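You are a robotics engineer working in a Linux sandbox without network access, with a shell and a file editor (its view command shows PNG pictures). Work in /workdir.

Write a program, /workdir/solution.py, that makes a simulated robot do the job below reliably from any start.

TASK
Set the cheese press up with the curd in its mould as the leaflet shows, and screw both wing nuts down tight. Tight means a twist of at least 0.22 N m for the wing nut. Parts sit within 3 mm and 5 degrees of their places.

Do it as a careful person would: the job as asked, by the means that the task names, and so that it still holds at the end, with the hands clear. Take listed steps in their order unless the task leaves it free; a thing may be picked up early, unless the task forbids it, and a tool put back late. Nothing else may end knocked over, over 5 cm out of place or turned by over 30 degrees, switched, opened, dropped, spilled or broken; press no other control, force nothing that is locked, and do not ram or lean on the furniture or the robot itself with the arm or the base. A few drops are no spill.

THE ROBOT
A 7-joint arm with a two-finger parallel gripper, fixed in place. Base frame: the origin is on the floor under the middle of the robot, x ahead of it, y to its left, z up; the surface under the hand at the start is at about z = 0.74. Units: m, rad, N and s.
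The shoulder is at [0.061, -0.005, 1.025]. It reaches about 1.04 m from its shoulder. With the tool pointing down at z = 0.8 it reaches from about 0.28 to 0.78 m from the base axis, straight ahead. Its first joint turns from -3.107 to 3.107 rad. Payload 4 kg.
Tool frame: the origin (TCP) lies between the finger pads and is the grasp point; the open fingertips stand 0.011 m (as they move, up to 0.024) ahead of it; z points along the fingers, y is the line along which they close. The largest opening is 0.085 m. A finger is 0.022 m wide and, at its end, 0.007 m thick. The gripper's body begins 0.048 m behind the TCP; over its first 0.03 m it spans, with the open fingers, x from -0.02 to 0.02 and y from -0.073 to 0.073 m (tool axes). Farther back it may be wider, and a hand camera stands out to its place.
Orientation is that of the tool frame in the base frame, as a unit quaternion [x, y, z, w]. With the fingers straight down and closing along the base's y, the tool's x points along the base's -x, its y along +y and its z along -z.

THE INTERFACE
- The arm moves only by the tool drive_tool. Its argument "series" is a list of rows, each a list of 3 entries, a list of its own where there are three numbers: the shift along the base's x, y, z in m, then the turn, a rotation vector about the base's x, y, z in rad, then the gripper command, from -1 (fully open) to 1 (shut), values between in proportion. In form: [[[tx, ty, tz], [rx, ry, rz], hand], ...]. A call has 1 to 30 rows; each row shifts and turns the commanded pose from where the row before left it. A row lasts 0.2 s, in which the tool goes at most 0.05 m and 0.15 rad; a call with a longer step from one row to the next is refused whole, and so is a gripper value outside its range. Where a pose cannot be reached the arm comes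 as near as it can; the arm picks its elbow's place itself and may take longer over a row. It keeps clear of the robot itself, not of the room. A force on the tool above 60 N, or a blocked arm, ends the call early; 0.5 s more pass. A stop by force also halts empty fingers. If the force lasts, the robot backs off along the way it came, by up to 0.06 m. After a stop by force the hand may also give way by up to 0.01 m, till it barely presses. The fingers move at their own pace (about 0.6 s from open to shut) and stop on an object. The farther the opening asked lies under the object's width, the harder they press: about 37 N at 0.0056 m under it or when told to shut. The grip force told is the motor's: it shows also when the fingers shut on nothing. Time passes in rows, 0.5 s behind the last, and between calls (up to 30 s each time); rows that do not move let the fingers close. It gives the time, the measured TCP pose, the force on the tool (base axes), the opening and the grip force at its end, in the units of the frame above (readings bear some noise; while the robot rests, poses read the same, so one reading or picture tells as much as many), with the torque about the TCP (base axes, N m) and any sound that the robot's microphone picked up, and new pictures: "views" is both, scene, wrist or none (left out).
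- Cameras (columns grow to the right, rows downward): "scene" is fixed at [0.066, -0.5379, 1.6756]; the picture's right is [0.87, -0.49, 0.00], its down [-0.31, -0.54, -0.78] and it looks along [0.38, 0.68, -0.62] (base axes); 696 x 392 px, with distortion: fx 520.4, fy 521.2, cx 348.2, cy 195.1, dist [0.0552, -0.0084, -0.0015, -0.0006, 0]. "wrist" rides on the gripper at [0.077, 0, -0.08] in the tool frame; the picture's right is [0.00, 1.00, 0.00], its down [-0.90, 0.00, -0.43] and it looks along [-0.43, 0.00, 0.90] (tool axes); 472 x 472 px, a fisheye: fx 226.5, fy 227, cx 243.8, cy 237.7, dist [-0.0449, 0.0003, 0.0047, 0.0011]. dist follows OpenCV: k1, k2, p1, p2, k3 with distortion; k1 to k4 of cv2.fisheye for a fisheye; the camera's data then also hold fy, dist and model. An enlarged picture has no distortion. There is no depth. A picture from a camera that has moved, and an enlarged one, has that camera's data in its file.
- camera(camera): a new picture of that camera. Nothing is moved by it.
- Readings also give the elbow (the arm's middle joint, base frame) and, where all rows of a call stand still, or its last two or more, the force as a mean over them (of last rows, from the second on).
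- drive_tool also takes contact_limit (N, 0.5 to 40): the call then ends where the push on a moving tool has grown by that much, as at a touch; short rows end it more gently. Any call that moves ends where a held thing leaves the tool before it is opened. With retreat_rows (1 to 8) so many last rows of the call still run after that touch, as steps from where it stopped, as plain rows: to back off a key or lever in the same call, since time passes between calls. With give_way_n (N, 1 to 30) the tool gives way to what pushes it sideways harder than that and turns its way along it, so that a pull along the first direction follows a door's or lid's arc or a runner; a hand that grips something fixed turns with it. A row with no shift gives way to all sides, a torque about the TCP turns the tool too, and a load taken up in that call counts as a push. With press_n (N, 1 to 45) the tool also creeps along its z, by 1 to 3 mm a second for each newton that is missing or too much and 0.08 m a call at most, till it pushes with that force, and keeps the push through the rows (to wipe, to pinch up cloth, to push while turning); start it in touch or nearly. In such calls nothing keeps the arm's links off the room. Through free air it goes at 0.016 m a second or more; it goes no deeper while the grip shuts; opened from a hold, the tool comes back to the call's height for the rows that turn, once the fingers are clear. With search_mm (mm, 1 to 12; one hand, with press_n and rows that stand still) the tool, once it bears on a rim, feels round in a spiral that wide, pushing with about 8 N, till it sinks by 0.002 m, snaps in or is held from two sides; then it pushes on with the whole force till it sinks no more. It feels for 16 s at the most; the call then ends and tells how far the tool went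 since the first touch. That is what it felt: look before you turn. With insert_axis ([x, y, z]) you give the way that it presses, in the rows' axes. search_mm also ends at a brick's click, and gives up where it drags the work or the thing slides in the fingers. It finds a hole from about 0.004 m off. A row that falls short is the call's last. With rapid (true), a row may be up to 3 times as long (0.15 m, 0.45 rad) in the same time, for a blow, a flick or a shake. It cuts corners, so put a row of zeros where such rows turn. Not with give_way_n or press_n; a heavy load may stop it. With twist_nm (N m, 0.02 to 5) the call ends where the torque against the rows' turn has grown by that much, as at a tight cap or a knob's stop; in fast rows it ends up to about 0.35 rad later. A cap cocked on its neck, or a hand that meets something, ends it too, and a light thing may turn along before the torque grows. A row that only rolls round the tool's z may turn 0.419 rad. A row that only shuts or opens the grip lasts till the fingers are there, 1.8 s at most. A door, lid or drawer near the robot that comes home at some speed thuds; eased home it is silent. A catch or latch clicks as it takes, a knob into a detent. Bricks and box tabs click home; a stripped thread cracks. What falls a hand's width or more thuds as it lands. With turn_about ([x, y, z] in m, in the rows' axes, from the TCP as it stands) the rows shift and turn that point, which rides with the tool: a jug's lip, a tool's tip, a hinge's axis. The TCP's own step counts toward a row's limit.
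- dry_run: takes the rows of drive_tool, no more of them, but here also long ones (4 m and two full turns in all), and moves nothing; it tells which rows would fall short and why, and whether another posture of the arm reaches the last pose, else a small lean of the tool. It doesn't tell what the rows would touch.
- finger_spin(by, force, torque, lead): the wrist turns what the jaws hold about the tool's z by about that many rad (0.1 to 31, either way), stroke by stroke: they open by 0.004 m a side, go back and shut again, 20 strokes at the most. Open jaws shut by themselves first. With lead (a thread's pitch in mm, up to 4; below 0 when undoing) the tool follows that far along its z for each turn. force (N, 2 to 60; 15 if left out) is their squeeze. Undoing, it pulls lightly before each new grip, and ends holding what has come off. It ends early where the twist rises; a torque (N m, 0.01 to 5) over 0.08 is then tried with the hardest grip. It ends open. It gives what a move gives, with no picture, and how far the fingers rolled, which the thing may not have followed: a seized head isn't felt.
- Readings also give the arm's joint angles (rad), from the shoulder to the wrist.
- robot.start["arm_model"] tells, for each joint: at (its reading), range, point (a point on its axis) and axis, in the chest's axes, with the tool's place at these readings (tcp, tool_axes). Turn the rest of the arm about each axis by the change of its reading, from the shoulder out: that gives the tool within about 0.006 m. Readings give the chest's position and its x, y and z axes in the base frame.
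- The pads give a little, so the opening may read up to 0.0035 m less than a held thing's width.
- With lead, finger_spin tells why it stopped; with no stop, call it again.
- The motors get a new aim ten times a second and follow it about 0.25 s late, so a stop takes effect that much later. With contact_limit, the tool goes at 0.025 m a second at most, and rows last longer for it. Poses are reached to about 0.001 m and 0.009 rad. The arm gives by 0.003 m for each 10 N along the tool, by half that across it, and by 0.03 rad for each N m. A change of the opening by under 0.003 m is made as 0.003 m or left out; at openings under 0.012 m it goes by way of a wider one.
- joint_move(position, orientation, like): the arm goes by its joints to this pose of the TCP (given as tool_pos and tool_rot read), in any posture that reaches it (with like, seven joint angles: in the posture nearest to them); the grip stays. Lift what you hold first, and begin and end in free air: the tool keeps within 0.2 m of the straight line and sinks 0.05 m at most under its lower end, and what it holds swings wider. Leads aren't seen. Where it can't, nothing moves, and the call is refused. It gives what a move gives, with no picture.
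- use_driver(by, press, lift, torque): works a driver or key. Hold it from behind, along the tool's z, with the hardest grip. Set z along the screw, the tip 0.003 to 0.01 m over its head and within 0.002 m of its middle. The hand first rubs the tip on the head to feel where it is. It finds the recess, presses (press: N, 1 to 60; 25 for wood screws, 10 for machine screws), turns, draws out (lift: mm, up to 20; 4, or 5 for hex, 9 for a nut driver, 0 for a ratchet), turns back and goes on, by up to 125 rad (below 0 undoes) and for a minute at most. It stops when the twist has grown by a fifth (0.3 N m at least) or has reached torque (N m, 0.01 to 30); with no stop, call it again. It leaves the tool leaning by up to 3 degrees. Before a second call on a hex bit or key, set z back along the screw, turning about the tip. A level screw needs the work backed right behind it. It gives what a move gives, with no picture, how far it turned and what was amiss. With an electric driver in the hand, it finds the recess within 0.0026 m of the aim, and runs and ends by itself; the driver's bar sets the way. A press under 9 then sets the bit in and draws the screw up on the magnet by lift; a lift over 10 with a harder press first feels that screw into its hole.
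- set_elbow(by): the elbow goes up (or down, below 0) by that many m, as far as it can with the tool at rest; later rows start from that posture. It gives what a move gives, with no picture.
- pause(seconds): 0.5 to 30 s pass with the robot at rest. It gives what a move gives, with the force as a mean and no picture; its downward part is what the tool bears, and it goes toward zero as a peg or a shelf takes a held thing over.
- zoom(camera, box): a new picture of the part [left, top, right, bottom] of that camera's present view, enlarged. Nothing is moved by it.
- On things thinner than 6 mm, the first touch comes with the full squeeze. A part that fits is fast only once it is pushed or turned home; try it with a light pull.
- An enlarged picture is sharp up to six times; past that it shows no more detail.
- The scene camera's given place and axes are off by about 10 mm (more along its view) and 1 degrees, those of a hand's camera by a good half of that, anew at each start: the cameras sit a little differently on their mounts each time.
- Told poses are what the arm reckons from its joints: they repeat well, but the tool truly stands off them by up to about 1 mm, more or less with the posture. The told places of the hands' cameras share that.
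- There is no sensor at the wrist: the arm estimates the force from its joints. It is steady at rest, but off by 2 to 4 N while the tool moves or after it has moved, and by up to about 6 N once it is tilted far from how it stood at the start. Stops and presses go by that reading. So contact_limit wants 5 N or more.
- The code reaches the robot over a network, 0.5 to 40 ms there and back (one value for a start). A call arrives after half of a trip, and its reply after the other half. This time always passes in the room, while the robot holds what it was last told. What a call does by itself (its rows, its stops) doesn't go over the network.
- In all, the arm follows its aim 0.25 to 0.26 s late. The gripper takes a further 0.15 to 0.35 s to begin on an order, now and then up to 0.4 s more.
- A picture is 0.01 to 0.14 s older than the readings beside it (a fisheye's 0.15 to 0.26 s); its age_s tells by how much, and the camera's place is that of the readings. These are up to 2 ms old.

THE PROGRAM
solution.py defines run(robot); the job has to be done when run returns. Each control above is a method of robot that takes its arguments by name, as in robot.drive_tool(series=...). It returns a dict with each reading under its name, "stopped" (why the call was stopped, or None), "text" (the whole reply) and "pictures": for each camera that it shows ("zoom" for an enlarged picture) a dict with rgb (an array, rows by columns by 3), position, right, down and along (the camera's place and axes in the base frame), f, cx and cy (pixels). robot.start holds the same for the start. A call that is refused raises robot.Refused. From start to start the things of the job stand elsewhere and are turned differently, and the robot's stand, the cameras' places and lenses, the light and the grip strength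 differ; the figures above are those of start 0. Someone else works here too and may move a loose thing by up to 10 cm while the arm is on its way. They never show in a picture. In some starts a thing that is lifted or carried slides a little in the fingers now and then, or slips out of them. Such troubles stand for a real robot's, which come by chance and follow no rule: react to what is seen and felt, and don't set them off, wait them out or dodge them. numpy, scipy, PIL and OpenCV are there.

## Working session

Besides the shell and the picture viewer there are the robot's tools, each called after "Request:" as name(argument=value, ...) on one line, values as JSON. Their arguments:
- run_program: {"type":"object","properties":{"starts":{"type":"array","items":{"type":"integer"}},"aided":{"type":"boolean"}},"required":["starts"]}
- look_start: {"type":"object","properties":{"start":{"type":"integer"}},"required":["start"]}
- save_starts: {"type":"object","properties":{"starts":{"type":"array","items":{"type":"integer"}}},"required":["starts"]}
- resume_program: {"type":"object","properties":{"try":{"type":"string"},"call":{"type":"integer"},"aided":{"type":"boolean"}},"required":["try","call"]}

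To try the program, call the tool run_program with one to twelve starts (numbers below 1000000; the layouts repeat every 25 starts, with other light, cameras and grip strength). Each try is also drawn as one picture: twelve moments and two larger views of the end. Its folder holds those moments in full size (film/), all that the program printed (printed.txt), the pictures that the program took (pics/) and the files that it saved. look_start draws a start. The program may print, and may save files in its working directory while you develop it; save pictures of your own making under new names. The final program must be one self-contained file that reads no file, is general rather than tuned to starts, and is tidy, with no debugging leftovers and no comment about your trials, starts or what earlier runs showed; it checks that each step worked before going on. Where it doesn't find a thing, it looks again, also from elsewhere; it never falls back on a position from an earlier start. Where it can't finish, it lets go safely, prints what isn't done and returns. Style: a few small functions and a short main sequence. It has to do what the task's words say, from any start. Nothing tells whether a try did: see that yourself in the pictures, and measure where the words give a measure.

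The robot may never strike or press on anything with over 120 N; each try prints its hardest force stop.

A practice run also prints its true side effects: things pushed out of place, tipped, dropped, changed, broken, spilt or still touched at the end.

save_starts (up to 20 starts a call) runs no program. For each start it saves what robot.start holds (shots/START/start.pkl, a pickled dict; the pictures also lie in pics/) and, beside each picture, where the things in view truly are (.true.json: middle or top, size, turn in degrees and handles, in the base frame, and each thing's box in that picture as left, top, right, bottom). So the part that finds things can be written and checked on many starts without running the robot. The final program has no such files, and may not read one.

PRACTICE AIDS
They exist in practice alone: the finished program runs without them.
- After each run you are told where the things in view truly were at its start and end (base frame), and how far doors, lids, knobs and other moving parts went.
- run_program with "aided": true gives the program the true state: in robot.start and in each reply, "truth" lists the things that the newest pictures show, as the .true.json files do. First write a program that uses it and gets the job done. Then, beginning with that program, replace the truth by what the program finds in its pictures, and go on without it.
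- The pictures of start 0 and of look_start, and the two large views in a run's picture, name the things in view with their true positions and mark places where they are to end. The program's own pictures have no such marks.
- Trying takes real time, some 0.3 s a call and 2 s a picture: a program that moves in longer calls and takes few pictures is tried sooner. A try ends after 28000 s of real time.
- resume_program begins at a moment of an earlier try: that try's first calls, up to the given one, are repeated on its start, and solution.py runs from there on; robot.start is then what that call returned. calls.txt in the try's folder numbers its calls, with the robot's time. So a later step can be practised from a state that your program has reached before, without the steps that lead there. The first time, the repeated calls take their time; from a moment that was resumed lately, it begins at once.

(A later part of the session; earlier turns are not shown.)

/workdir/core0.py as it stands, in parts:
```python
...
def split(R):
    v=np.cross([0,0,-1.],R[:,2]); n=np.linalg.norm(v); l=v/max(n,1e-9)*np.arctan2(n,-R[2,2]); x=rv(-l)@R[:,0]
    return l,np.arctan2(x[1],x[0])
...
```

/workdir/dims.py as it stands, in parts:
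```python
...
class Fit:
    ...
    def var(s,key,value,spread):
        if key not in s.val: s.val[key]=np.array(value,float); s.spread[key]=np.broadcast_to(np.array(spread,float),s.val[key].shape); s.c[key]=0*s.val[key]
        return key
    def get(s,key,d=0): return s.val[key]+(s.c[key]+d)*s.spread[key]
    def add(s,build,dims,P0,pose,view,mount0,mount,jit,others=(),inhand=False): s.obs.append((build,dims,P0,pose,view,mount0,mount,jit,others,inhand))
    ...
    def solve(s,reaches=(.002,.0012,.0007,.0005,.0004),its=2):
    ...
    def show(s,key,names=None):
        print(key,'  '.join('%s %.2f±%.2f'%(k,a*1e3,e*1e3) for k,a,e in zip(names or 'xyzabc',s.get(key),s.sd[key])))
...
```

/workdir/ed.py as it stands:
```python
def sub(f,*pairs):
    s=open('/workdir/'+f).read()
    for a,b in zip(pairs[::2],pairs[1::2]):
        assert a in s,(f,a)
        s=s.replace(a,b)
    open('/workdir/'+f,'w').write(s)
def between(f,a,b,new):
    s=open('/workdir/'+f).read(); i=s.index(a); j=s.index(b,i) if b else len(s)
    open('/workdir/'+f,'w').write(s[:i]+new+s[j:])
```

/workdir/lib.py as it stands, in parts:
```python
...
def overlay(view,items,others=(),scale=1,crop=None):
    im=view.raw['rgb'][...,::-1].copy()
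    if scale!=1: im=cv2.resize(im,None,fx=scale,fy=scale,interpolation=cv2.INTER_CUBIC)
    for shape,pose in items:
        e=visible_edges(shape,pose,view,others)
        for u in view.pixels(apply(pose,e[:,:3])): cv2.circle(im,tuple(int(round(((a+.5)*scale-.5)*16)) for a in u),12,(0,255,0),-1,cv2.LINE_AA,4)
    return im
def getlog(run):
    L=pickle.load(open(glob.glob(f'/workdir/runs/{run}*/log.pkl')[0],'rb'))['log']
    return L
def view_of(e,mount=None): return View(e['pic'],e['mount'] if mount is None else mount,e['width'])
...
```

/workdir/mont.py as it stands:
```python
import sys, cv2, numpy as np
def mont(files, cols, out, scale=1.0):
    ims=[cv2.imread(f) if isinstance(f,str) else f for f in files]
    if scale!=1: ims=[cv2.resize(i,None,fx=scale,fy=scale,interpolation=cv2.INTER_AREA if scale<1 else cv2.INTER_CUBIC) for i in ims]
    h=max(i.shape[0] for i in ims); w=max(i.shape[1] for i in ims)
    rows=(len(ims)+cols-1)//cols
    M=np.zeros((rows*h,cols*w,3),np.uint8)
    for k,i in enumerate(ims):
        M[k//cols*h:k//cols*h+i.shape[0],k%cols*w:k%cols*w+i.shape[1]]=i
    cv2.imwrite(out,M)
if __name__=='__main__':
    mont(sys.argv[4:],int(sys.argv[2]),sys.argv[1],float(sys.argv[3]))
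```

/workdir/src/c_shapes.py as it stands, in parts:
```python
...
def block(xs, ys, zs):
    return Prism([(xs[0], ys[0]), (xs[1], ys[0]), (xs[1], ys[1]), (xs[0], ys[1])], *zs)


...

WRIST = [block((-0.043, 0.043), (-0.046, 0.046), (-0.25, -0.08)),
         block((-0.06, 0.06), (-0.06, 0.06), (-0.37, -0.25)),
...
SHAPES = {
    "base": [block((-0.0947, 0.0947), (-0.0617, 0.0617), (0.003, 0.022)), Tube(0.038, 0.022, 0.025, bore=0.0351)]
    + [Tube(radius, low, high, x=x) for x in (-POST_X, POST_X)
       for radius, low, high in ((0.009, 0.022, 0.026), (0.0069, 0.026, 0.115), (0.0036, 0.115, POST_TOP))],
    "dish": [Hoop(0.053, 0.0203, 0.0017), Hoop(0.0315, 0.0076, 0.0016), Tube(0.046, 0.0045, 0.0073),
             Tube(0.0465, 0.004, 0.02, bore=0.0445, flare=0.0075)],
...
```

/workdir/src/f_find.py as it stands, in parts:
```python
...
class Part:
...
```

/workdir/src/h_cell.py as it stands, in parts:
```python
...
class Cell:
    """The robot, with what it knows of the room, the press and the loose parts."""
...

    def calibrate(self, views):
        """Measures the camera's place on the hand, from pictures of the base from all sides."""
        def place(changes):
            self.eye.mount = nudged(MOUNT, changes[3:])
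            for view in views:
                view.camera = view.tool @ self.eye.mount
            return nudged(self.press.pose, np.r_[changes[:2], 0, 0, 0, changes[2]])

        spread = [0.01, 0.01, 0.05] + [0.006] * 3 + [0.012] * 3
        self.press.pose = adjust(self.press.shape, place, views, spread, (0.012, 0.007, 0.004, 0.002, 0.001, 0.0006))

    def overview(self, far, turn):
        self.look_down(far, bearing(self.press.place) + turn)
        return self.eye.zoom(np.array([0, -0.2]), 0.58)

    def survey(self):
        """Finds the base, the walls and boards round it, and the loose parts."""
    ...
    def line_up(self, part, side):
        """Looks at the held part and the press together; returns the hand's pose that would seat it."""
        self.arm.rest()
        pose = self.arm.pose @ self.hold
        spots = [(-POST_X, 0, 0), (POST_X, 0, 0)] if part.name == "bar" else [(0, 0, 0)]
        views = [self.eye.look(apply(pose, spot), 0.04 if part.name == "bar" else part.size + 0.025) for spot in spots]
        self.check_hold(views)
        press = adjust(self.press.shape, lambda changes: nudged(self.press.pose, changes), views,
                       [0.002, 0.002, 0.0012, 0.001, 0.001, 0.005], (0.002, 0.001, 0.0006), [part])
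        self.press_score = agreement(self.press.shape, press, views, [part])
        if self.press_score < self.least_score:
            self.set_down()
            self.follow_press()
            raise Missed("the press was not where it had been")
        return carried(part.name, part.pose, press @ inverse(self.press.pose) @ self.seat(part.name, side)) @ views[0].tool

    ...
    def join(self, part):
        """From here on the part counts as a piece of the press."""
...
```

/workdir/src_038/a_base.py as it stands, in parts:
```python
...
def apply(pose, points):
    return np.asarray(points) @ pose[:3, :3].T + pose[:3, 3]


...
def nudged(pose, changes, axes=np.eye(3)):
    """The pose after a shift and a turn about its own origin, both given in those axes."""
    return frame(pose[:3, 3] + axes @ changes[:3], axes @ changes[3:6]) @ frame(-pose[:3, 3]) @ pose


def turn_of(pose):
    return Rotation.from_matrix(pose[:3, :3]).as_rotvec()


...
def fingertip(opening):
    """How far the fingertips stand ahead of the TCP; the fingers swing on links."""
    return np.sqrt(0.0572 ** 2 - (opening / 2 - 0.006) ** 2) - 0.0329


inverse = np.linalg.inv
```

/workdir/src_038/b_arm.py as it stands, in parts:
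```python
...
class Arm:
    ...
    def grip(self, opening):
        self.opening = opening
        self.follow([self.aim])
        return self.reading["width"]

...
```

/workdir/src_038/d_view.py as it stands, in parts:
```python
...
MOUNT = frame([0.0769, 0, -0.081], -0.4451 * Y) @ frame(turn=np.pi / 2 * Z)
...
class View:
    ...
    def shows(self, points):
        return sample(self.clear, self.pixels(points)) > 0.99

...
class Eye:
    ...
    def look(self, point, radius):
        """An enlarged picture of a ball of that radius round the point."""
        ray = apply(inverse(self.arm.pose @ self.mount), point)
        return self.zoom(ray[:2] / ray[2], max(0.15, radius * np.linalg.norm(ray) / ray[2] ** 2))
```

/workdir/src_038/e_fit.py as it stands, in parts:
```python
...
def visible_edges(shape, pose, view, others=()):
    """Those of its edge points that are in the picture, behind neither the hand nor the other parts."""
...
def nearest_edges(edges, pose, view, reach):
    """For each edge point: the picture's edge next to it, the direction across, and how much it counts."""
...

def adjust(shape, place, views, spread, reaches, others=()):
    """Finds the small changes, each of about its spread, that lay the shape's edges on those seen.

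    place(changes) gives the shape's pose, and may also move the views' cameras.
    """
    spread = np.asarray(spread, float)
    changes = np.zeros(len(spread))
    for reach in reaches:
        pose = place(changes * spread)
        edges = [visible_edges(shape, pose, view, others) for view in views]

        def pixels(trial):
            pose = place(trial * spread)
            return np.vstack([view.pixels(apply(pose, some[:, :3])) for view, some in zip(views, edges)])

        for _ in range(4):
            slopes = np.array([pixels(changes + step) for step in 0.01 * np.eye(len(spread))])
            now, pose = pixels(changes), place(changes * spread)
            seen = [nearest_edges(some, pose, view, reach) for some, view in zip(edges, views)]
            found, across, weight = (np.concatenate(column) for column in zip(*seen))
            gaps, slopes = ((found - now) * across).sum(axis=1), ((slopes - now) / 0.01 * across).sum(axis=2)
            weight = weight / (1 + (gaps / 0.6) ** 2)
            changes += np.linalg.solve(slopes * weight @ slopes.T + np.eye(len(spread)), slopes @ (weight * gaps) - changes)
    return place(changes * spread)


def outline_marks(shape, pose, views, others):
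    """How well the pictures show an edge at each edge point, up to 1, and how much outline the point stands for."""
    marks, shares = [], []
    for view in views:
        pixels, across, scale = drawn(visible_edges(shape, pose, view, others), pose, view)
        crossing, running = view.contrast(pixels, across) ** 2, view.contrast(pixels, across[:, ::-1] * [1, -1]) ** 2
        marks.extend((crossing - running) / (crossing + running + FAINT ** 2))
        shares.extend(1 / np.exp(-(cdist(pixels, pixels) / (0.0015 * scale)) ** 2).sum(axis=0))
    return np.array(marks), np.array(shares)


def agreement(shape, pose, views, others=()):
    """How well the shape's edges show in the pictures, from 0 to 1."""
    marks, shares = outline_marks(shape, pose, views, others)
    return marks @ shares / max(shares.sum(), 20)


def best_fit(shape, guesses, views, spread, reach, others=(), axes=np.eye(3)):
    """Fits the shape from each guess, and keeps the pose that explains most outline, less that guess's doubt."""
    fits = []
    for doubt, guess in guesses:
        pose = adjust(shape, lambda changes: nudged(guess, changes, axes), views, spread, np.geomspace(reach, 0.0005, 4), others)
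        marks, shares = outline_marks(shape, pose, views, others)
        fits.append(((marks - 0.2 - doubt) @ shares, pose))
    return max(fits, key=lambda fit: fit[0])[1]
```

View /workdir/pics/m.png

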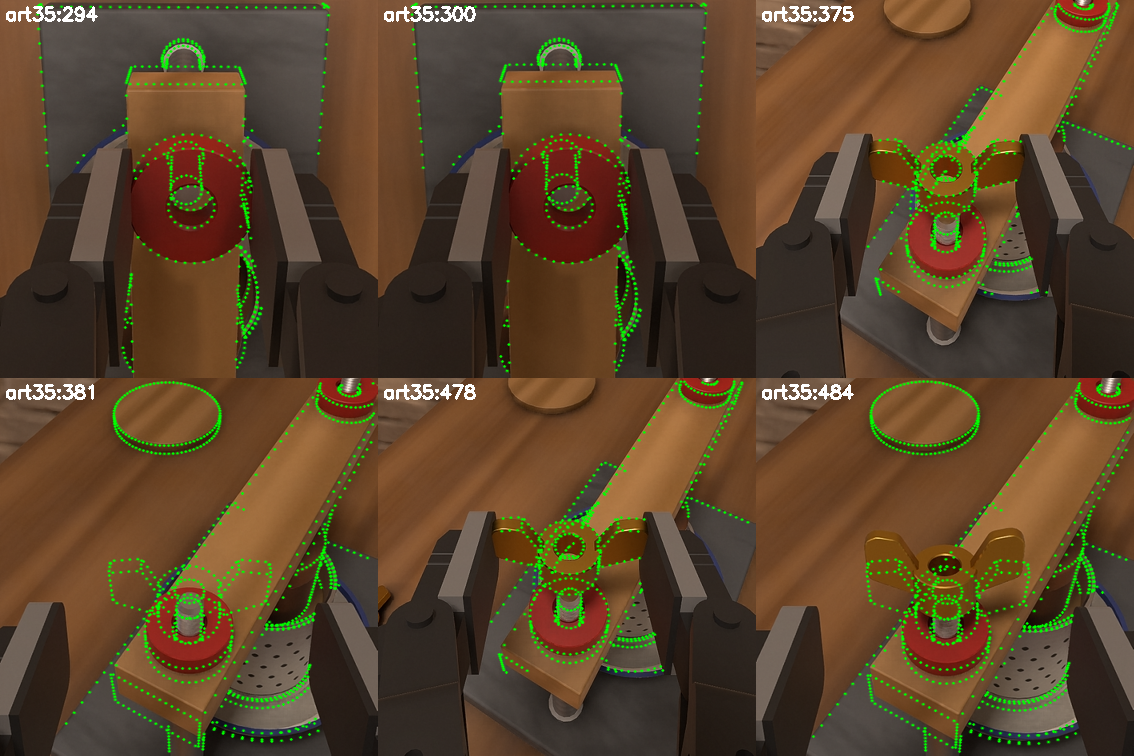

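```bash
cd /workdir; cat > t20.py <<'E'
import glob,re
for f in sorted(glob.glob('runs/03[789]*/log.txt')):
    L=open(f).read().split('\n'); cur=None; out=[]; first=True; nl=0
    m=[l for l in L if 'mount' in l][0].split('mount')[1]
    for i,l in enumerate(L):
        if ' choose ' in l: cur=l.split()[2]; nl=0
        if '  line ' in l: nl+=1
        if '  took' in l:
            nl=0
            if cur in('washer','nut'): out.append(cur[0]+re.search(r'slid (\[.*?\])',L[i-1]).group(1).replace('  ',' '))
        if '  put ' in l and nl>2: out.append('<%s x%d>'%(cur.upper(),nl-1))
    print(f[5:16],m,' '.join(out))
E
python3 t20.py; cat fing.py | head -40
```

```text
037_start50  [-1.2  0.1  4.5] w[-0.7 0.5 -0.6] w[-0.  0.1 -0. ]
037_start51  [ 4.5  4.2 -3. ] w[-0. -0.1 -0. ] w[-0.3 -0.2 -0.2] n[-0.2 0.3 -0.1] n[-0.1 -0.  0.1]
037_start52  [-5.5  0.4  1.4] w[-0.3 0.5 -0.2] <WASHER x2> w[-0.2 0.5 -0.1] n[0.2 0.5 0.2] <NUT x2> n[ 0.4 -0.2 0.3]
037_start54  [ 3.3 -1.9 -8.6] w[-0.2 -0.1 -0.1] w[-0.3 0.3 -0.2] n[-0.3 -0.5 -0.3] n[-0. 0. 0.] <NUT x2> n[ 0.3 -0.  0.3]
037_start55  [-2.6  9.3  1.2] w[-0.3 0.5 -0.2] w[-0.3 0.3 -0.2] n[0.4 0.6 0.3] n[0.1 0.7 0.3] <NUT x2> n[-0.5 1. -0.3] <NUT x3>
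037_start78  [-2.1 -3.4 -4.1] w[-0.2 -0.1 -0.2] w[ 0.3 -0.4 0.2] n[-0.5 0.1 -0.2] n[ 0.5 -0.3 0.3]
038_start29  [-5.1  9.1 13.3] w[0. 0.4 0.1] w[ 0.1 -0.4 0.1] n[0.2 0.3 0.2] n[ 0.3 -0.1 0.2] n[ 0.2 -0.1 0.2]
038_start31  [-5.8 -1.   3. ] w[-0.8 -0. -0.6] w[-0.9 -0.4 -0.7] <WASHER x2> n[ 0.2 -0.  0. ] n[ 0.4 -0.6 0.2]
038_start32  [ 0.2 -4.3  2.9] w[-0.2 0.7 -0.1] w[-0.6 -0.6 -0.4] n[0.6 0.2 0.6] n[0.2 0.8 0.2] n[0.6 0.8 0.4]
038_start33  [ 4.9  2.2 -9.1] w[-0.  0.2 -0. ] w[-0.4 -0.2 -0.3] n[-0. -0.2 -0.1] n[0.1 0.4 0.1] <NUT x2>
038_start34  [-0.3 -3.2 -0.2] 
038_start35  [-7.6 -2.8 -6.5] 
038_start36  [-4.4 -2.   0.7] w[ 0.2 -0.8 0.1] w[0.2 0.3 0.1] w[-0.4 -0.8 -0.3] n[ 0.1 -0.6 0.1] n[-0.4 -0.4 -0.3] n[ 0.6 -0.4 0.5] n[-0.2 -0.6 -0. ] n[ 0.3 -0.  0.3] <NUT x2>
038_start37  [ 5.  -1.2 -2.4] w[-1. -0.6 -0.8] w[-0.3 -0.2 -0.2] <WASHER x2> n[0.5 0.5 0.4] n[ 0.3 -0.1 0.2] <NUT x2>
038_start50  [-1.4 -0.1  4.5] w[-0.2 -0.6 -0.2] w[-0. -0.2 -0. ] n[-0.1 -0.3 -0.1] n[0. 0.8 0. ] n[-0. -0.1 -0. ] n[ 0.2 -0.4 0.1] <NUT x2>
039_start31  [-5.4 -0.3  3.1] 
039_start34  [-0.1 -3.2 -0.2] <BAR x2> w[-0.2 -0. -0.1] w[-0. -0.2 0.1] n[-0.2 -1. -0.2] n[-0.3 -0.3 -0.3]
039_start35  [-6.7 -2.9 -6.4] <BAR x2> w[-2. -0.7 -1.3] <WASHER x2> w[-2.2 0.1 -1.5] n[-1.7 -0.2 -1.1] <NUT x2> n[-1.5 -0.4 -1. ] n[-3.7 -0.4 -1.3] n[-2. -0.3 -1.6] n[-1.5 -0.1 -1. ] <NUT x2>
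039_start36  [-4.  -1.7  0.7] <BAR x2>
039_start54  [ 3.5 -1.7 -8.6] <MOULD x2> w[-0.3 0.1 -0.2] w[-0.5 -0.4 -0.3] n[0.3 0.4 0.2] n[ 0.3 -0.  0.2] n[0.3 0.2 0.2]
039_start55  [-3.4  8.9  1.3] w[-0.1 0.1 -0.1] w[-0.4 0.8 -0.2] n[-0.  0.5 0. ] n[0.1 0.9 0.2] <NUT x2>
"""offline: check the calibrated mount against the fingers"""
from dims import *
for run in sys.argv[1:]:
    L=getlog(run); M=L[-1]['mount']; F=Fit(); F.var('d',[0],0); F.var('m',np.zeros(6),[.002]*3+[.003]*3); F.var('z',np.zeros(6),0); F.var('j',np.zeros(6),0); n=0
    for e in L:
        if e['pic'].get('model') or e['held']: continue
        v=view_of(e,M); v.clear[3:-3,3:-3]=1; w=e['width']; tip=fingertip(w)
        pads=[block((-.011,.011),(s*(w/2-.0001),s*(w/2+.0065)),(tip-.0384,tip-.0046)) for s in(-1,1)]
        F.add(lambda _,pads=pads:pads,'d',np.eye(4),'z',v,M,'m','j',(),True)
    F.solve((.002,.0015,.001,.0007,.0005)); print(run,end=' '); F.show('m')
    D=nudged(M,F.get('m'))@inverse(M); print('   shift at the tips',(apply(D,[0,0,.02])-[0,0,.02])*1e3)
```

```bash
cd /workdir; cat dims.py | head -60; export OMP_NUM_THREADS=1; time python3 fing.py 039_start35 038_start35 038_start31 039_start34 2>&1 | tail -12
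```

```text
"""offline: fit shape dimensions, mounts and poses together, with per-view nuisances"""
import lib
from lib import *
def _segment(start,end):
    way=np.subtract(end,start); count=20
    return np.c_[start+np.outer((np.arange(count)+.5)/count,way),np.tile(way/np.linalg.norm(way),(count,1))]
def _circle(radius,height,x=0.0):
    a=np.linspace(0,2*np.pi,56 if radius>.0105 else 20,endpoint=False); cos,sin=np.cos(a),np.sin(a)
    return np.c_[x+radius*cos,radius*sin,np.full(len(cos),height),-sin,cos,0*cos]
lib.segment=_segment; lib.circle=_circle
def alledges(shape,pose,v):
    eye=apply(inverse(pose),v.camera[:3,3]); return np.vstack([x.edges(eye) for x in shape])
class Fit:
    def __init__(s): s.val={}; s.spread={}; s.c={}; s.obs=[]
    def var(s,key,value,spread):
        if key not in s.val: s.val[key]=np.array(value,float); s.spread[key]=np.broadcast_to(np.array(spread,float),s.val[key].shape); s.c[key]=0*s.val[key]
        return key
    def get(s,key,d=0): return s.val[key]+(s.c[key]+d)*s.spread[key]
    def add(s,build,dims,P0,pose,view,mount0,mount,jit,others=(),inhand=False): s.obs.append((build,dims,P0,pose,view,mount0,mount,jit,others,inhand))
    def state(s,o,key=None,d=0):
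        build,dims,P0,pose,v,M0,mount,jit,others,inhand=o; g=lambda k:s.get(k,d if k==key else 0)
        tool=nudged(v.tool,g(jit)); v.camera=tool@nudged(M0,g(mount))
        P=nudged(P0,g(pose)); return build(*g(dims)),(tool@P if inhand else P)
    def solve(s,reaches=(.002,.0012,.0007,.0005,.0004),its=2):
        at={};n=0
        for k in s.val: at[k]=np.arange(n,n+len(s.val[k])); n+=len(s.val[k])
        for reach in reaches:
          oks={}
          for it in range(its):
            H=np.eye(n); b=-np.concatenate([s.c[k] for k in s.val])
            for oi,o in enumerate(s.obs):
                v=o[4]; shape,pose=s.state(o); E=alledges(shape,pose,v); eye=v.camera[:3,3]
                if oi not in oks:
                    lines=sight_lines(apply(pose,E[:,:3]),eye)
                    ok=(distance(shape,pose,lines).min(1)>-.0002)&v.shows(apply(pose,E[:,:3]))
                    for sh,P in o[8]: ok[ok]&=distance(sh,P,lines[ok]).min(1)>.0003 if ok.any() else True
                    oks[oi]=ok
                ok=oks[oi]
                if ok.sum()<10 or len(ok)!=len(E): continue
                now=v.pixels(apply(pose,E[ok,:3])); f,ac,wt=nearest_edges(E[ok],pose,v,reach); J=[]; idx=[]
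                for k in (o[1],o[3],o[6],o[7]):
                    for j,d in enumerate(np.eye(len(s.val[k]))):
                        if s.spread[k][j]<1e-7: continue
                        sh,P=s.state(o,k,.01*d); EE=alledges(sh,P,v) if k==o[1] else E
                        J.append(((v.pixels(apply(P,EE[ok,:3]))-now)/.01*ac).sum(1)); idx.append(at[k][j])
                gap=((f-now)*ac).sum(1); w=wt/(1+(gap/.6)**2); J=np.array(J)
                H[np.ix_(idx,idx)]+=J*w@J.T; b[idx]+=J@(w*gap)
            dc=np.linalg.solve(H,b)
            for k in s.val: s.c[k]=s.c[k]+dc[at[k]]
        sd=np.sqrt(np.diag(inverse(H))); s.sd={k:sd[at[k]]*s.spread[k] for k in s.val}
    def show(s,key,names=None):
        print(key,'  '.join('%s %.2f±%.2f'%(k,a*1e3,e*1e3) for k,a,e in zip(names or 'xyzabc',s.get(key),s.sd[key])))
    def pic(s,i,scale=1.6):
        shape,pose=s.state(s.obs[i]); return overlay(s.obs[i][4],[(shape,pose)],scale=scale)
def base(hx,hy,px,ro,ri,rz,cr,cz,pr,sz,tr,tz,ch,lo):
    return [block((-hx,hx),(-hy,hy),(lo,0.022)),Tube(ro,.022,rz,bore=ri)]+[Tube(r,a,b,x=x) for x in(-px,px) for r,a,b in((cr,.022,cz),(pr,cz,sz),(tr,sz,tz),(ch,tz,.152))]
B0=dict(hx=.095,hy=.062,px=.072,ro=.038,ri=.035,rz=.025,cr=.009,cz=.026,pr=.007,sz=.115,tr=.004,tz=.151,ch=.003,lo=.004)
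def solids(e,skip):
    out=[]
    for t in e['truth']:
Traceback (most recent call last):
  File "/workdir/fing.py", line 10, in <module>
    F.solve((.002,.0015,.001,.0007,.0005)); print(run,end=' '); F.show('m')
    ~~~~~~~^^^^^^^^^^^^^^^^^^^^^^^^^^^^^^^
  File "/workdir/dims.py", line 34, in solve
    lines=sight_lines(apply(pose,E[:,:3]),eye)
TypeError: sight_lines() missing 1 required positional argument: 'length'
real	0m1.238s
user	0m0.645s
sys	0m0.591s
```

```bash
cd /workdir; cat > t21.py <<'E'
from lib import *
L=getlog('039_start35'); M=L[-1]['mount']; ims=[]
for n in (13,381,285):
    e=[x for x in L if x['n']<=n and 'model' not in x['pic']][-1]; v=view_of(e,M); v.clear[3:-3,3:-3]=1; w=e['width']; tip=fingertip(w)
    pads=[block((-.011,.011),(s*(w/2-.0001),s*(w/2+.0065)),(tip-.0384,tip-.0046)) for s in(-1,1)]
    print(e['n'],w,v.raw['rgb'].shape,v.focal)
    c=v.pixels(apply(v.tool,[[0,-w/2,tip-.012]]))[0]; h=int(v.focal*.2)
    for items in ([],[(pads,v.tool)]):
        im=overlay(v,items); im=cv2.getRectSubPix(im,(2*h,2*h),(float(c[0]),float(c[1]))); ims.append(cv2.resize(im,(380,380),interpolation=cv2.INTER_CUBIC))
mont(ims[::2]+ims[1::2],3,'pics/m.png')
E
python3 t21.py
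```

```text
10 0.085 (472, 472, 3) 406.2
381 0.0538 (472, 472, 3) 718.2
285 0.0257 (472, 472, 3) 772.0
```

View /workdir/pics/m.png

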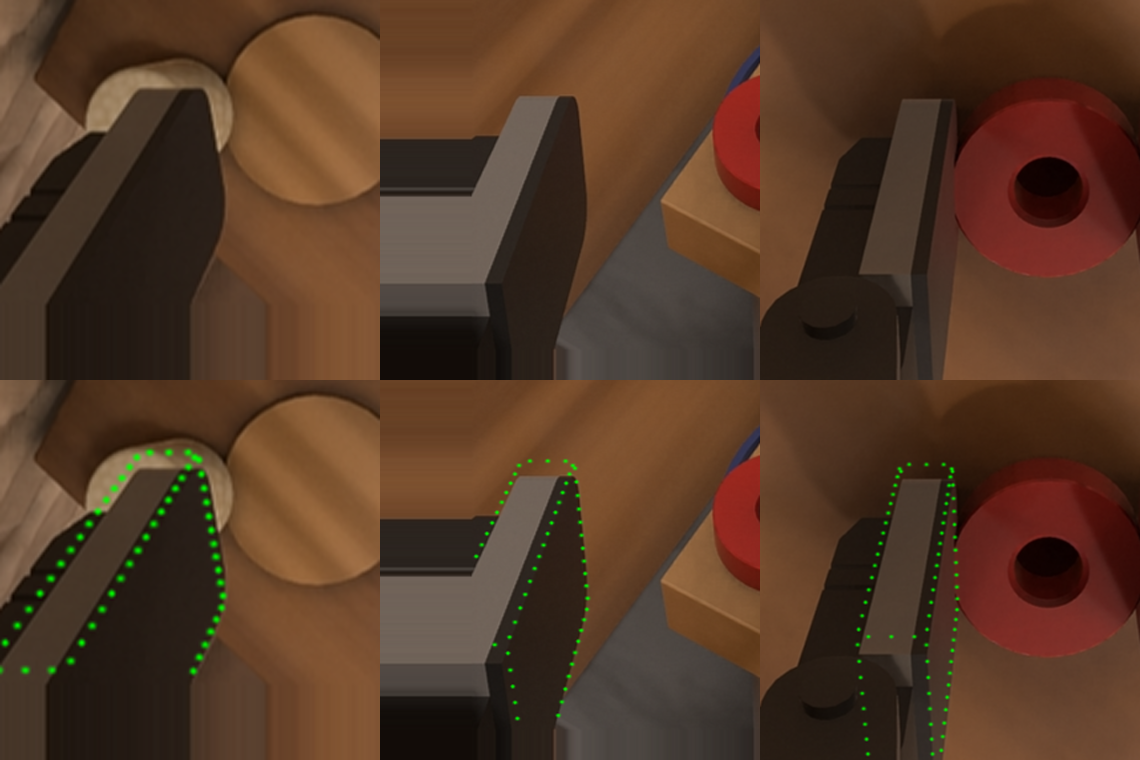

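```bash
cd /workdir; sed -i 's/sight_lines(apply(pose,E\[:,:3\]),eye)/sight_lines(apply(pose,E[:,:3]),eye,.05)/' dims.py; cat > fing.py <<'E'
"""offline: pad dimensions over many runs, and each run's mount against the fingers"""
from dims import *
def pads(w):
    tip=fingertip(w)
    def build(a,b,c,d,x):
        return [block((x-.0002,x),(s*(w/2+a),s*(w/2+b)),(tip-c,tip-d)) for s in(-1,1)]
    return build
F=Fit(); F.var('d',[.0013,.0065,.0384,.0046,.011],[.001,.001,.001,.001,1e-8]); F.var('z',np.zeros(6),0); F.var('j',np.zeros(6),0); Ms={}
for f in sorted(glob.glob('runs/03[789]*/log.pkl')):
    run=f[5:16]; L=getlog(run); M=Ms[run]=L[-1]['mount']; F.var(run,np.zeros(6),[.0015]*3+[.003]*3); n=0
    for e in L:
        if e['pic'].get('model') or e['held'] or not e['stack'][-1].startswith('inspect'): continue
        v=view_of(e,M); v.clear[3:-3,3:-3]=1; w=e['width']
        if not v.shows(apply(v.tool,[[.011,s*(w/2+.004),fingertip(w)-.039] for s in(-1,1)])).all() or n>3: continue
        v.raw=None; F.add(pads(w),'d',np.eye(4),'z',v,M,run,'j',(),True); n+=1
    print(run,n,end='; ',flush=True)
F.solve((.0025,.0015,.001,.0007,.0005)); F.show('d',list('abcdx'))
for run,M in Ms.items():
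    D=nudged(M,F.get(run))@inverse(M); print(run,'shift at the tips',(apply(D,[0,0,.02])-[0,0,.02])*1e3,F.get(run)*1e3)
E
export OMP_NUM_THREADS=1; time python3 fing.py 2>&1 | tail -24
```

```text
037_start50 4; 037_start51 4; 037_start52 4; 037_start54 4; 037_start55 4; 037_start78 4; 038_start29 4; 038_start31 4; 038_start32 4; 038_start33 4; 038_start34 3; 038_start35 1; 038_start36 4; 038_start37 4; 038_start50 3; 039_start31 1; 039_start34 4; 039_start35 4; 039_start36 4; 039_start54 4; 039_start55 3; d a 1.55±0.01  b 6.58±0.02  c 38.03±0.30  d 4.29±0.30  x 11.00±0.00
037_start50 shift at the tips [-0.12 -0.1   0.33] [ 0.07 -0.19  0.48 -1.06 -1.92  0.16]
037_start51 shift at the tips [-0.25 -0.2   0.16] [-0.02 -0.24  0.34 -0.26 -2.21 -0.22]
037_start52 shift at the tips [-0.1  -0.21 -0.67] [-0.01 -0.3  -0.6  -1.33 -0.96  0.65]
037_start54 shift at the tips [-0.09 -0.08 -0.29] [ 0.13 -0.18 -0.13 -0.5  -1.97 -0.58]
037_start55 shift at the tips [-0.52 -0.63 -0.49] [-0.45 -0.93 -0.47 -2.77 -0.6  -0.27]
037_start78 shift at the tips [-0.02  0.15 -0.75] [ 0.26  0.1  -0.55  0.35 -2.74 -1.07]
038_start29 shift at the tips [-0.41 -0.36 -0.74] [ 0.07 -0.52 -0.37 -1.2  -5.38 -0.81]
038_start31 shift at the tips [-0.33  0.28 -0.29] [-0.34  0.34 -0.3   1.04  0.12 -0.6 ]
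038_start32 shift at the tips [-0.89 -0.47 -0.74] [-0.92 -0.59 -0.76 -1.82  0.32  0.8 ]
038_start33 shift at the tips [-0.43  0.02 -0.09] [-0.25  0.06  0.05  0.23 -1.65  0.24]
038_start34 shift at the tips [0.45 0.37 0.43] [ 0.94  0.41  0.81  2.09 -4.95 -2.3 ]
038_start35 shift at the tips [2.47 0.37 0.74] [ 2.36  0.35  0.67  0.26  1.04 -0.68]
038_start36 shift at the tips [ 0.13  0.35 -0.32] [ 0.45  0.36 -0.09  1.01 -3.23 -1.22]
038_start37 shift at the tips [-0.47  0.38 -0.93] [-0.08  0.29 -0.61  0.71 -3.81 -1.96]
038_start50 shift at the tips [0.   0.08 0.32] [ 0.2  -0.04  0.47 -0.33 -2.06 -1.12]
039_start31 shift at the tips [-0.29 -0.22 -0.81] [-0.14 -0.24 -0.71  0.03 -1.5  -0.32]
039_start34 shift at the tips [0.3  0.42 0.37] [ 0.77  0.24  0.74  1.03 -4.77 -3.68]
039_start35 shift at the tips [1.9  0.39 0.65] [ 1.82  0.51  0.59  1.29  0.76 -0.34]
039_start36 shift at the tips [-0.14  0.15 -0.26] [-0.02  0.04 -0.17 -0.22 -1.19 -1.14]
039_start54 shift at the tips [-0.12 -0.23 -0.55] [ 0.33 -0.41 -0.22 -1.3  -4.12 -0.45]
039_start55 shift at the tips [ 0.12 -0.31 -0.85] [ 0.37 -0.43 -0.68 -0.98 -2.47 -0.35]
real	0m10.368s
user	0m8.796s
sys	0m1.534s
```

```bash
cd /workdir; sed -i "s/\[.001,.001,.001,.001,1e-8\]/[.003,.003,.003,.003,.003]/; s/run=f\[5:16\]; L=getlog(run)/run=f[5:16]\n    if run.endswith('35'): continue\n    L=getlog(run)/; s/\[.0015\]\*3+\[.003\]\*3/[.0006]*3+[.002]*3/" fing.py; export OMP_NUM_THREADS=1; python3 fing.py 2>&1 | tail -20 | cut -c1-400 | sed 's/.*; d /d /'
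```

```text
d a 1.55±0.01  b 6.60±0.02  c 37.79±0.15  d 3.98±0.16  x 10.99±0.15
037_start50 shift at the tips [-0.06 -0.1   0.56] [ 0.   -0.16  0.62 -0.85 -0.69  0.27]
037_start51 shift at the tips [-0.19 -0.2   0.39] [-0.09 -0.22  0.47 -0.14 -0.94 -0.08]
037_start52 shift at the tips [-0.07 -0.21 -0.44] [-0.04 -0.27 -0.42 -1.1  -0.32  0.7 ]
037_start54 shift at the tips [-0.04 -0.09 -0.05] [ 0.05 -0.15  0.01 -0.32 -0.83 -0.39]
037_start55 shift at the tips [-0.48 -0.64 -0.28] [-0.46 -0.82 -0.28 -1.96 -0.18  0.28]
037_start78 shift at the tips [ 0.02  0.14 -0.51] [ 0.18  0.12 -0.4   0.37 -1.54 -0.89]
038_start29 shift at the tips [-0.36 -0.36 -0.49] [-0.05 -0.47 -0.25 -0.86 -3.4  -0.42]
038_start31 shift at the tips [-0.29  0.28 -0.08] [-0.33  0.32 -0.11  0.84  0.43 -0.65]
038_start32 shift at the tips [-0.85 -0.49 -0.54] [-0.87 -0.55 -0.56 -1.41  0.32  1.  ]
038_start33 shift at the tips [-0.39  0.02  0.15] [-0.32  0.05  0.2   0.16 -0.67  0.15]
038_start34 shift at the tips [0.52 0.38 0.69] [ 0.74  0.4   0.85  1.73 -2.23 -1.94]
038_start36 shift at the tips [ 0.18  0.35 -0.07] [ 0.34  0.35  0.05  0.84 -1.67 -1.16]
038_start37 shift at the tips [-0.42  0.38 -0.68] [-0.17  0.31 -0.48  0.64 -2.41 -1.7 ]
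038_start50 shift at the tips [0.06 0.07 0.55] [ 0.13 -0.    0.6  -0.16 -0.73 -0.77]
039_start31 shift at the tips [-0.25 -0.22 -0.59] [-0.15 -0.21 -0.52  0.12 -0.94 -0.05]
039_start34 shift at the tips [0.38 0.41 0.61] [ 0.62  0.3   0.8   1.13 -2.47 -2.88]
039_start36 shift at the tips [-0.1   0.15 -0.03] [-0.06  0.06 -0.   -0.16 -0.36 -0.91]
039_start54 shift at the tips [-0.07 -0.24 -0.3 ] [ 0.19 -0.35 -0.1  -0.97 -2.44 -0.15]
039_start55 shift at the tips [ 0.16 -0.31 -0.61] [ 0.29 -0.38 -0.52 -0.64 -1.28 -0.04]
```

```bash
cd /workdir; python3 - <<'E'
from ed import *
between('src/e_fit.py','def adjust(','def outline_marks(','''def adjust(scene, spread, reaches, others=()):
    """Finds the small changes, each of about its spread, that lay drawn edges on those seen.

    scene(changes) gives a shape, its pose and the view for each picture; it may also move the views' cameras.
    """
    spread = np.asarray(spread, float)
    changes = np.zeros(len(spread))
    for reach in reaches:
        edges = [visible_edges(*shown, others) for shown in scene(changes * spread)]

        def pixels(trial):
            return np.vstack([view.pixels(apply(pose, some[:, :3])) for (_, pose, view), some in zip(scene(trial * spread), edges)])

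        for _ in range(4):
            slopes, now = np.array([pixels(changes + step) for step in 0.01 * np.eye(len(spread))]), pixels(changes)
            seen = [nearest_edges(some, pose, view, reach) for (_, pose, view), some in zip(scene(changes * spread), edges)]
            found, across, weight = (np.concatenate(column) for column in zip(*seen))
            gaps, slopes = ((found - now) * across).sum(axis=1), ((slopes - now) / 0.01 * across).sum(axis=2)
            weight = weight / (1 + (gaps / 0.6) ** 2)
            changes += np.linalg.solve(slopes * weight @ slopes.T + np.eye(len(spread)), slopes @ (weight * gaps) - changes)
    return changes * spread


def fitted(shape, guess, views, spread, reaches, others=(), axes=np.eye(3)):
    """The pose near the guess at which the shape's edges lie on those seen."""
    def scene(changes):
        pose = nudged(guess, changes, axes)
        return [(shape, pose, view) for view in views]

    return nudged(guess, adjust(scene, spread, reaches, others), axes)


''')
sub('src/e_fit.py','pose = adjust(shape, lambda changes: nudged(guess, changes, axes), views, spread, np.geomspace(reach, 0.0005, 4), others)',
 'pose = fitted(shape, guess, views, spread, np.geomspace(reach, 0.0005, 4), others, axes)')
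sub('src/c_shapes.py','''WRIST = [''','''def pad_sides(opening):
    """The light side of each finger pad, which faces the hand camera."""
    half, tip = opening / 2, fingertip(opening)
    return [block((0.0108, 0.011), (side * (half + 0.00155), side * (half + 0.0066)), (tip - 0.0378, tip - 0.004)) for side in (-1, 1)]


WRIST = [''')
between('src/h_cell.py','    def calibrate(','    def overview(','''    def calibrate(self, views):
        """Measures the camera's place on the hand, from pictures of the base from all sides and of the fingers."""
        def scene(changes):
            self.eye.mount = nudged(mount, changes[3:])
            self.press.pose = nudged(pose, np.r_[changes[:2], 0, 0, 0, changes[2]])
            for view in views + near:
                view.camera = view.tool @ self.eye.mount
            return [(self.press.shape, self.press.pose, view) for view in views] + [
                (pad_sides(view.opening), view.tool, view) for view in near]

        fingers = [self.eye.look_at_fingers(opening) for opening in (0.02, 0.04, 0.06)]
        for near, reaches in (([], (0.012, 0.007, 0.004, 0.002)), (fingers, (0.0025, 0.0016, 0.001, 0.0006))):
            pose, mount = self.press.pose, self.eye.mount
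            scene(adjust(scene, [0.01, 0.01, 0.05] + [0.006] * 3 + [0.012] * 3, reaches))

''')
sub('src/h_cell.py','''adjust(self.press.shape, lambda changes: nudged(self.press.pose, changes), views,
                       [0.002, 0.002, 0.0012, 0.001, 0.001, 0.005], (0.002, 0.001, 0.0006), [part])''','''fitted(self.press.shape, self.press.pose, views, [0.002, 0.002, 0.0012, 0.001, 0.001, 0.005],
                       (0.002, 0.001, 0.0006), [part])''',
'''adjust(self.press.shape, lambda changes: nudged(self.press.pose, changes), views,
                                 [0.002, 0.002, 1e-5, 1e-5, 1e-5, 0.02], (0.003, 0.0018, 0.001, 0.0006), [part])''',
'''fitted(self.press.shape, self.press.pose, views, [0.002, 0.002, 1e-5, 1e-5, 1e-5, 0.02],
                                 (0.003, 0.0018, 0.001, 0.0006), [part])''')
open('src/d_view.py','a').write('''
    def look_at_fingers(self, opening):
        self.arm.grip(opening)
        view = self.look(self.arm.pose[:3, 3], opening / 2 + 0.02)
        view.clear[3:-3, 3:-3] = 1
        return view
''')
E
cat > t22.py <<'E'
"""offline: joint calibration"""
from lib import *
class R: start=dict(tool_pos=[.4,0,1],tool_rot=[0,1,0,0],pictures=dict(wrist=None))
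def go(f):
    run=f[5:16]; L=getlog(run); old=L[-1]['mount']; S=[e for e in L if e['stack']==['survey'] and 'model' not in e['pic']][-8:]; F=[]
    for e in L:
        if e['pic'].get('model') or e['held'] or not e['stack'][-1].startswith('inspect'): continue
        v=view_of(e,old); v.clear[3:-3,3:-3]=1; w=e['width']
        if v.shows(apply(v.tool,[[.011,s*(w/2+.004),fingertip(w)-.039] for s in(-1,1)])).all(): F.append(v)
    if len(F)<5: return ''
    c=Cell(R); c.press=Part('base',S[0]['press'][0]); it=iter(F[:3]); c.eye.look_at_fingers=lambda o:next(it)
    V=[view_of(e,MOUNT) for e in S]; c.calibrate(V); M=c.eye.mount
    def resid(M):
        def scene(ch):
            for v in F[3:]: v.camera=v.tool@nudged(M,ch)
            return [(pad_sides(v.opening),v.tool,v) for v in F[3:]]
        ch=adjust(scene,[.002]*3+[.002]*3,(.0025,.0015,.001,.0006)); return (apply(nudged(M,ch)@inverse(M),[0,0,.02])-[0,0,.02])*1e3
    T=[t for t in S[-1]['truth'] if t['name']=='press base'][0]
    return '%s old %s new %s  base err %s  turn %s'%(run,resid(old),resid(M),(c.press.place[:2]-T['centre'][:2])*1e3,turn_of(M@inverse(old))*1e3)
if __name__=='__main__':
    from multiprocessing import Pool
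    with Pool(2) as P:
        for r in P.imap(go,sorted(glob.glob('runs/03[789]*/log.pkl'))):
            if r: print(r,flush=True)
E
export OMP_NUM_THREADS=1 OPENBLAS_NUM_THREADS=1; time python3 t22.py
```

```text
037_start52 old [-0.19 -0.23 -0.22] new [-0.09 -0.02 -0.08]  base err [0.39 0.07]  turn [-0.76  0.48 -0.22]
037_start54 old [ 0.18 -0.1  -0.32] new [ 0.26 -0.02 -0.34]  base err [0.61 0.09]  turn [-0.3   0.28 -0.07]
038_start31 old [-0.11  0.29 -0.35] new [ 0.1   0.02 -0.24]  base err [-0.16  1.26]  turn [1.02 0.95 0.35]
038_start33 old [-0.44  0.03  0.24] new [-0.18  0.01  0.18]  base err [-0.44 -0.27]  turn [0.08 0.98 0.  ]
038_start36 old [ 0.34  0.36 -0.29] new [ 0.21  0.05 -0.31]  base err [-0.49  0.28]  turn [ 1.21 -0.53  0.28]
039_start34 old [0.37 0.41 0.77] new [0.11 0.03 0.62]  base err [-0.35  0.7 ]  turn [ 1.47 -1.08  0.43]
039_start35 old [1.82 0.41 0.96] new [1.54 0.35 0.92]  base err [-0.03  0.88]  turn [ 0.23 -1.12  0.06]
039_start54 old [ 0.02 -0.22 -0.28] new [ 0.1   0.   -0.19]  base err [0.46 0.06]  turn [-0.82  0.33 -0.21]
real	0m11.496s
user	0m18.921s
sys	0m2.384s
```

```bash
cd /workdir; cat > t23.py <<'E'
from lib import *
L=getlog('039_start35'); M=L[-1]['mount']; S=[e for e in L if e['stack']==['survey'] and 'model' not in e['pic']][-8:]
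P=[e for e in L if e['n']>38][0]['press'][0]; ims=[]
for e in S[4:]+S[1:3]:
    v=view_of(e,M); print(e['n'],'%.2f'%agreement(SHAPES['base'],P,[v]),v.focal,v.centre,np.round(e['q'],2))
    Q=fitted(SHAPES['base'],P,[v],[.003]*3+[.02]*3,(.002,.001,.0006)); print('     free fit',(Q-P)[:3,3]*1e3,turn_of(Q@inverse(P))*1e3,'%.2f'%agreement(SHAPES['base'],Q,[v]))
    ims.append(overlay(v,[(SHAPES['base'],P)],scale=1.0))
mont(ims[:4],2,'pics/m.png')
print({k:v for k,v in [e for e in L if 'model' in e['pic']][0]['pic'].items() if k in('f','fy','cx','cy','dist')}); print([t for t in S[-1]['truth'] if t['name']=='press base'])
E
python3 t23.py
```

```text
29 0.88 608.8 [257.6 352.2] [ 0.31  0.28 -0.26  1.76  0.12  0.82 -1.8 ]
     free fit [-0.14 -0.01 -0.38] [-0.7   2.76  1.43] 0.88
32 0.89 595.0 [238.5 371.1] [ 0.03  0.34 -0.64  1.75  0.3   0.83 -0.26]
     free fit [-0.14 -0.2  -0.36] [-3.01  1.28 -0.15] 0.89
35 0.89 606.9 [219.6 356.8] [-0.21  0.45 -1.02  1.74  0.56  0.91  1.  ]
     free fit [ 0.18 -0.13 -0.21] [-1.51 -2.1   0.  ] 0.89
38 0.91 616.0 [228.2 341.2] [-0.31  0.58 -1.28  1.74  0.78  1.02  1.83]
     free fit [0.09 0.05 0.11] [ 1.42 -3.01  0.11] 0.91
10 0.85 406.2 [236.7 321.1] [ 0.36  0.42 -0.62  1.43  0.36  0.94 -0.27]
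     free fit [ 0.25 -0.2   0.6 ] [-4.64 -0.84 -0.5 ] 0.86
18 0.86 406.2 [236.7 321.1] [-0.08  0.4  -0.48  1.43  0.26  0.92 -0.2 ]
     free fit [-0.53  0.52 -1.65] [ 0.98  1.51 -5.47] 0.86
{'f': 226.5, 'cx': 243.8, 'cy': 237.7, 'fy': 227.0, 'dist': array([-0.04,  0.  ,  0.  ,  0.  ])}
[{'name': 'press base', 'centre': [0.539, 0.27, 0.816], 'size': [0.19, 0.124, 0.152], 'yaw': -91.0, 'tilt': 0, 'foot_top_z': [0.74, 0.892]}]
```

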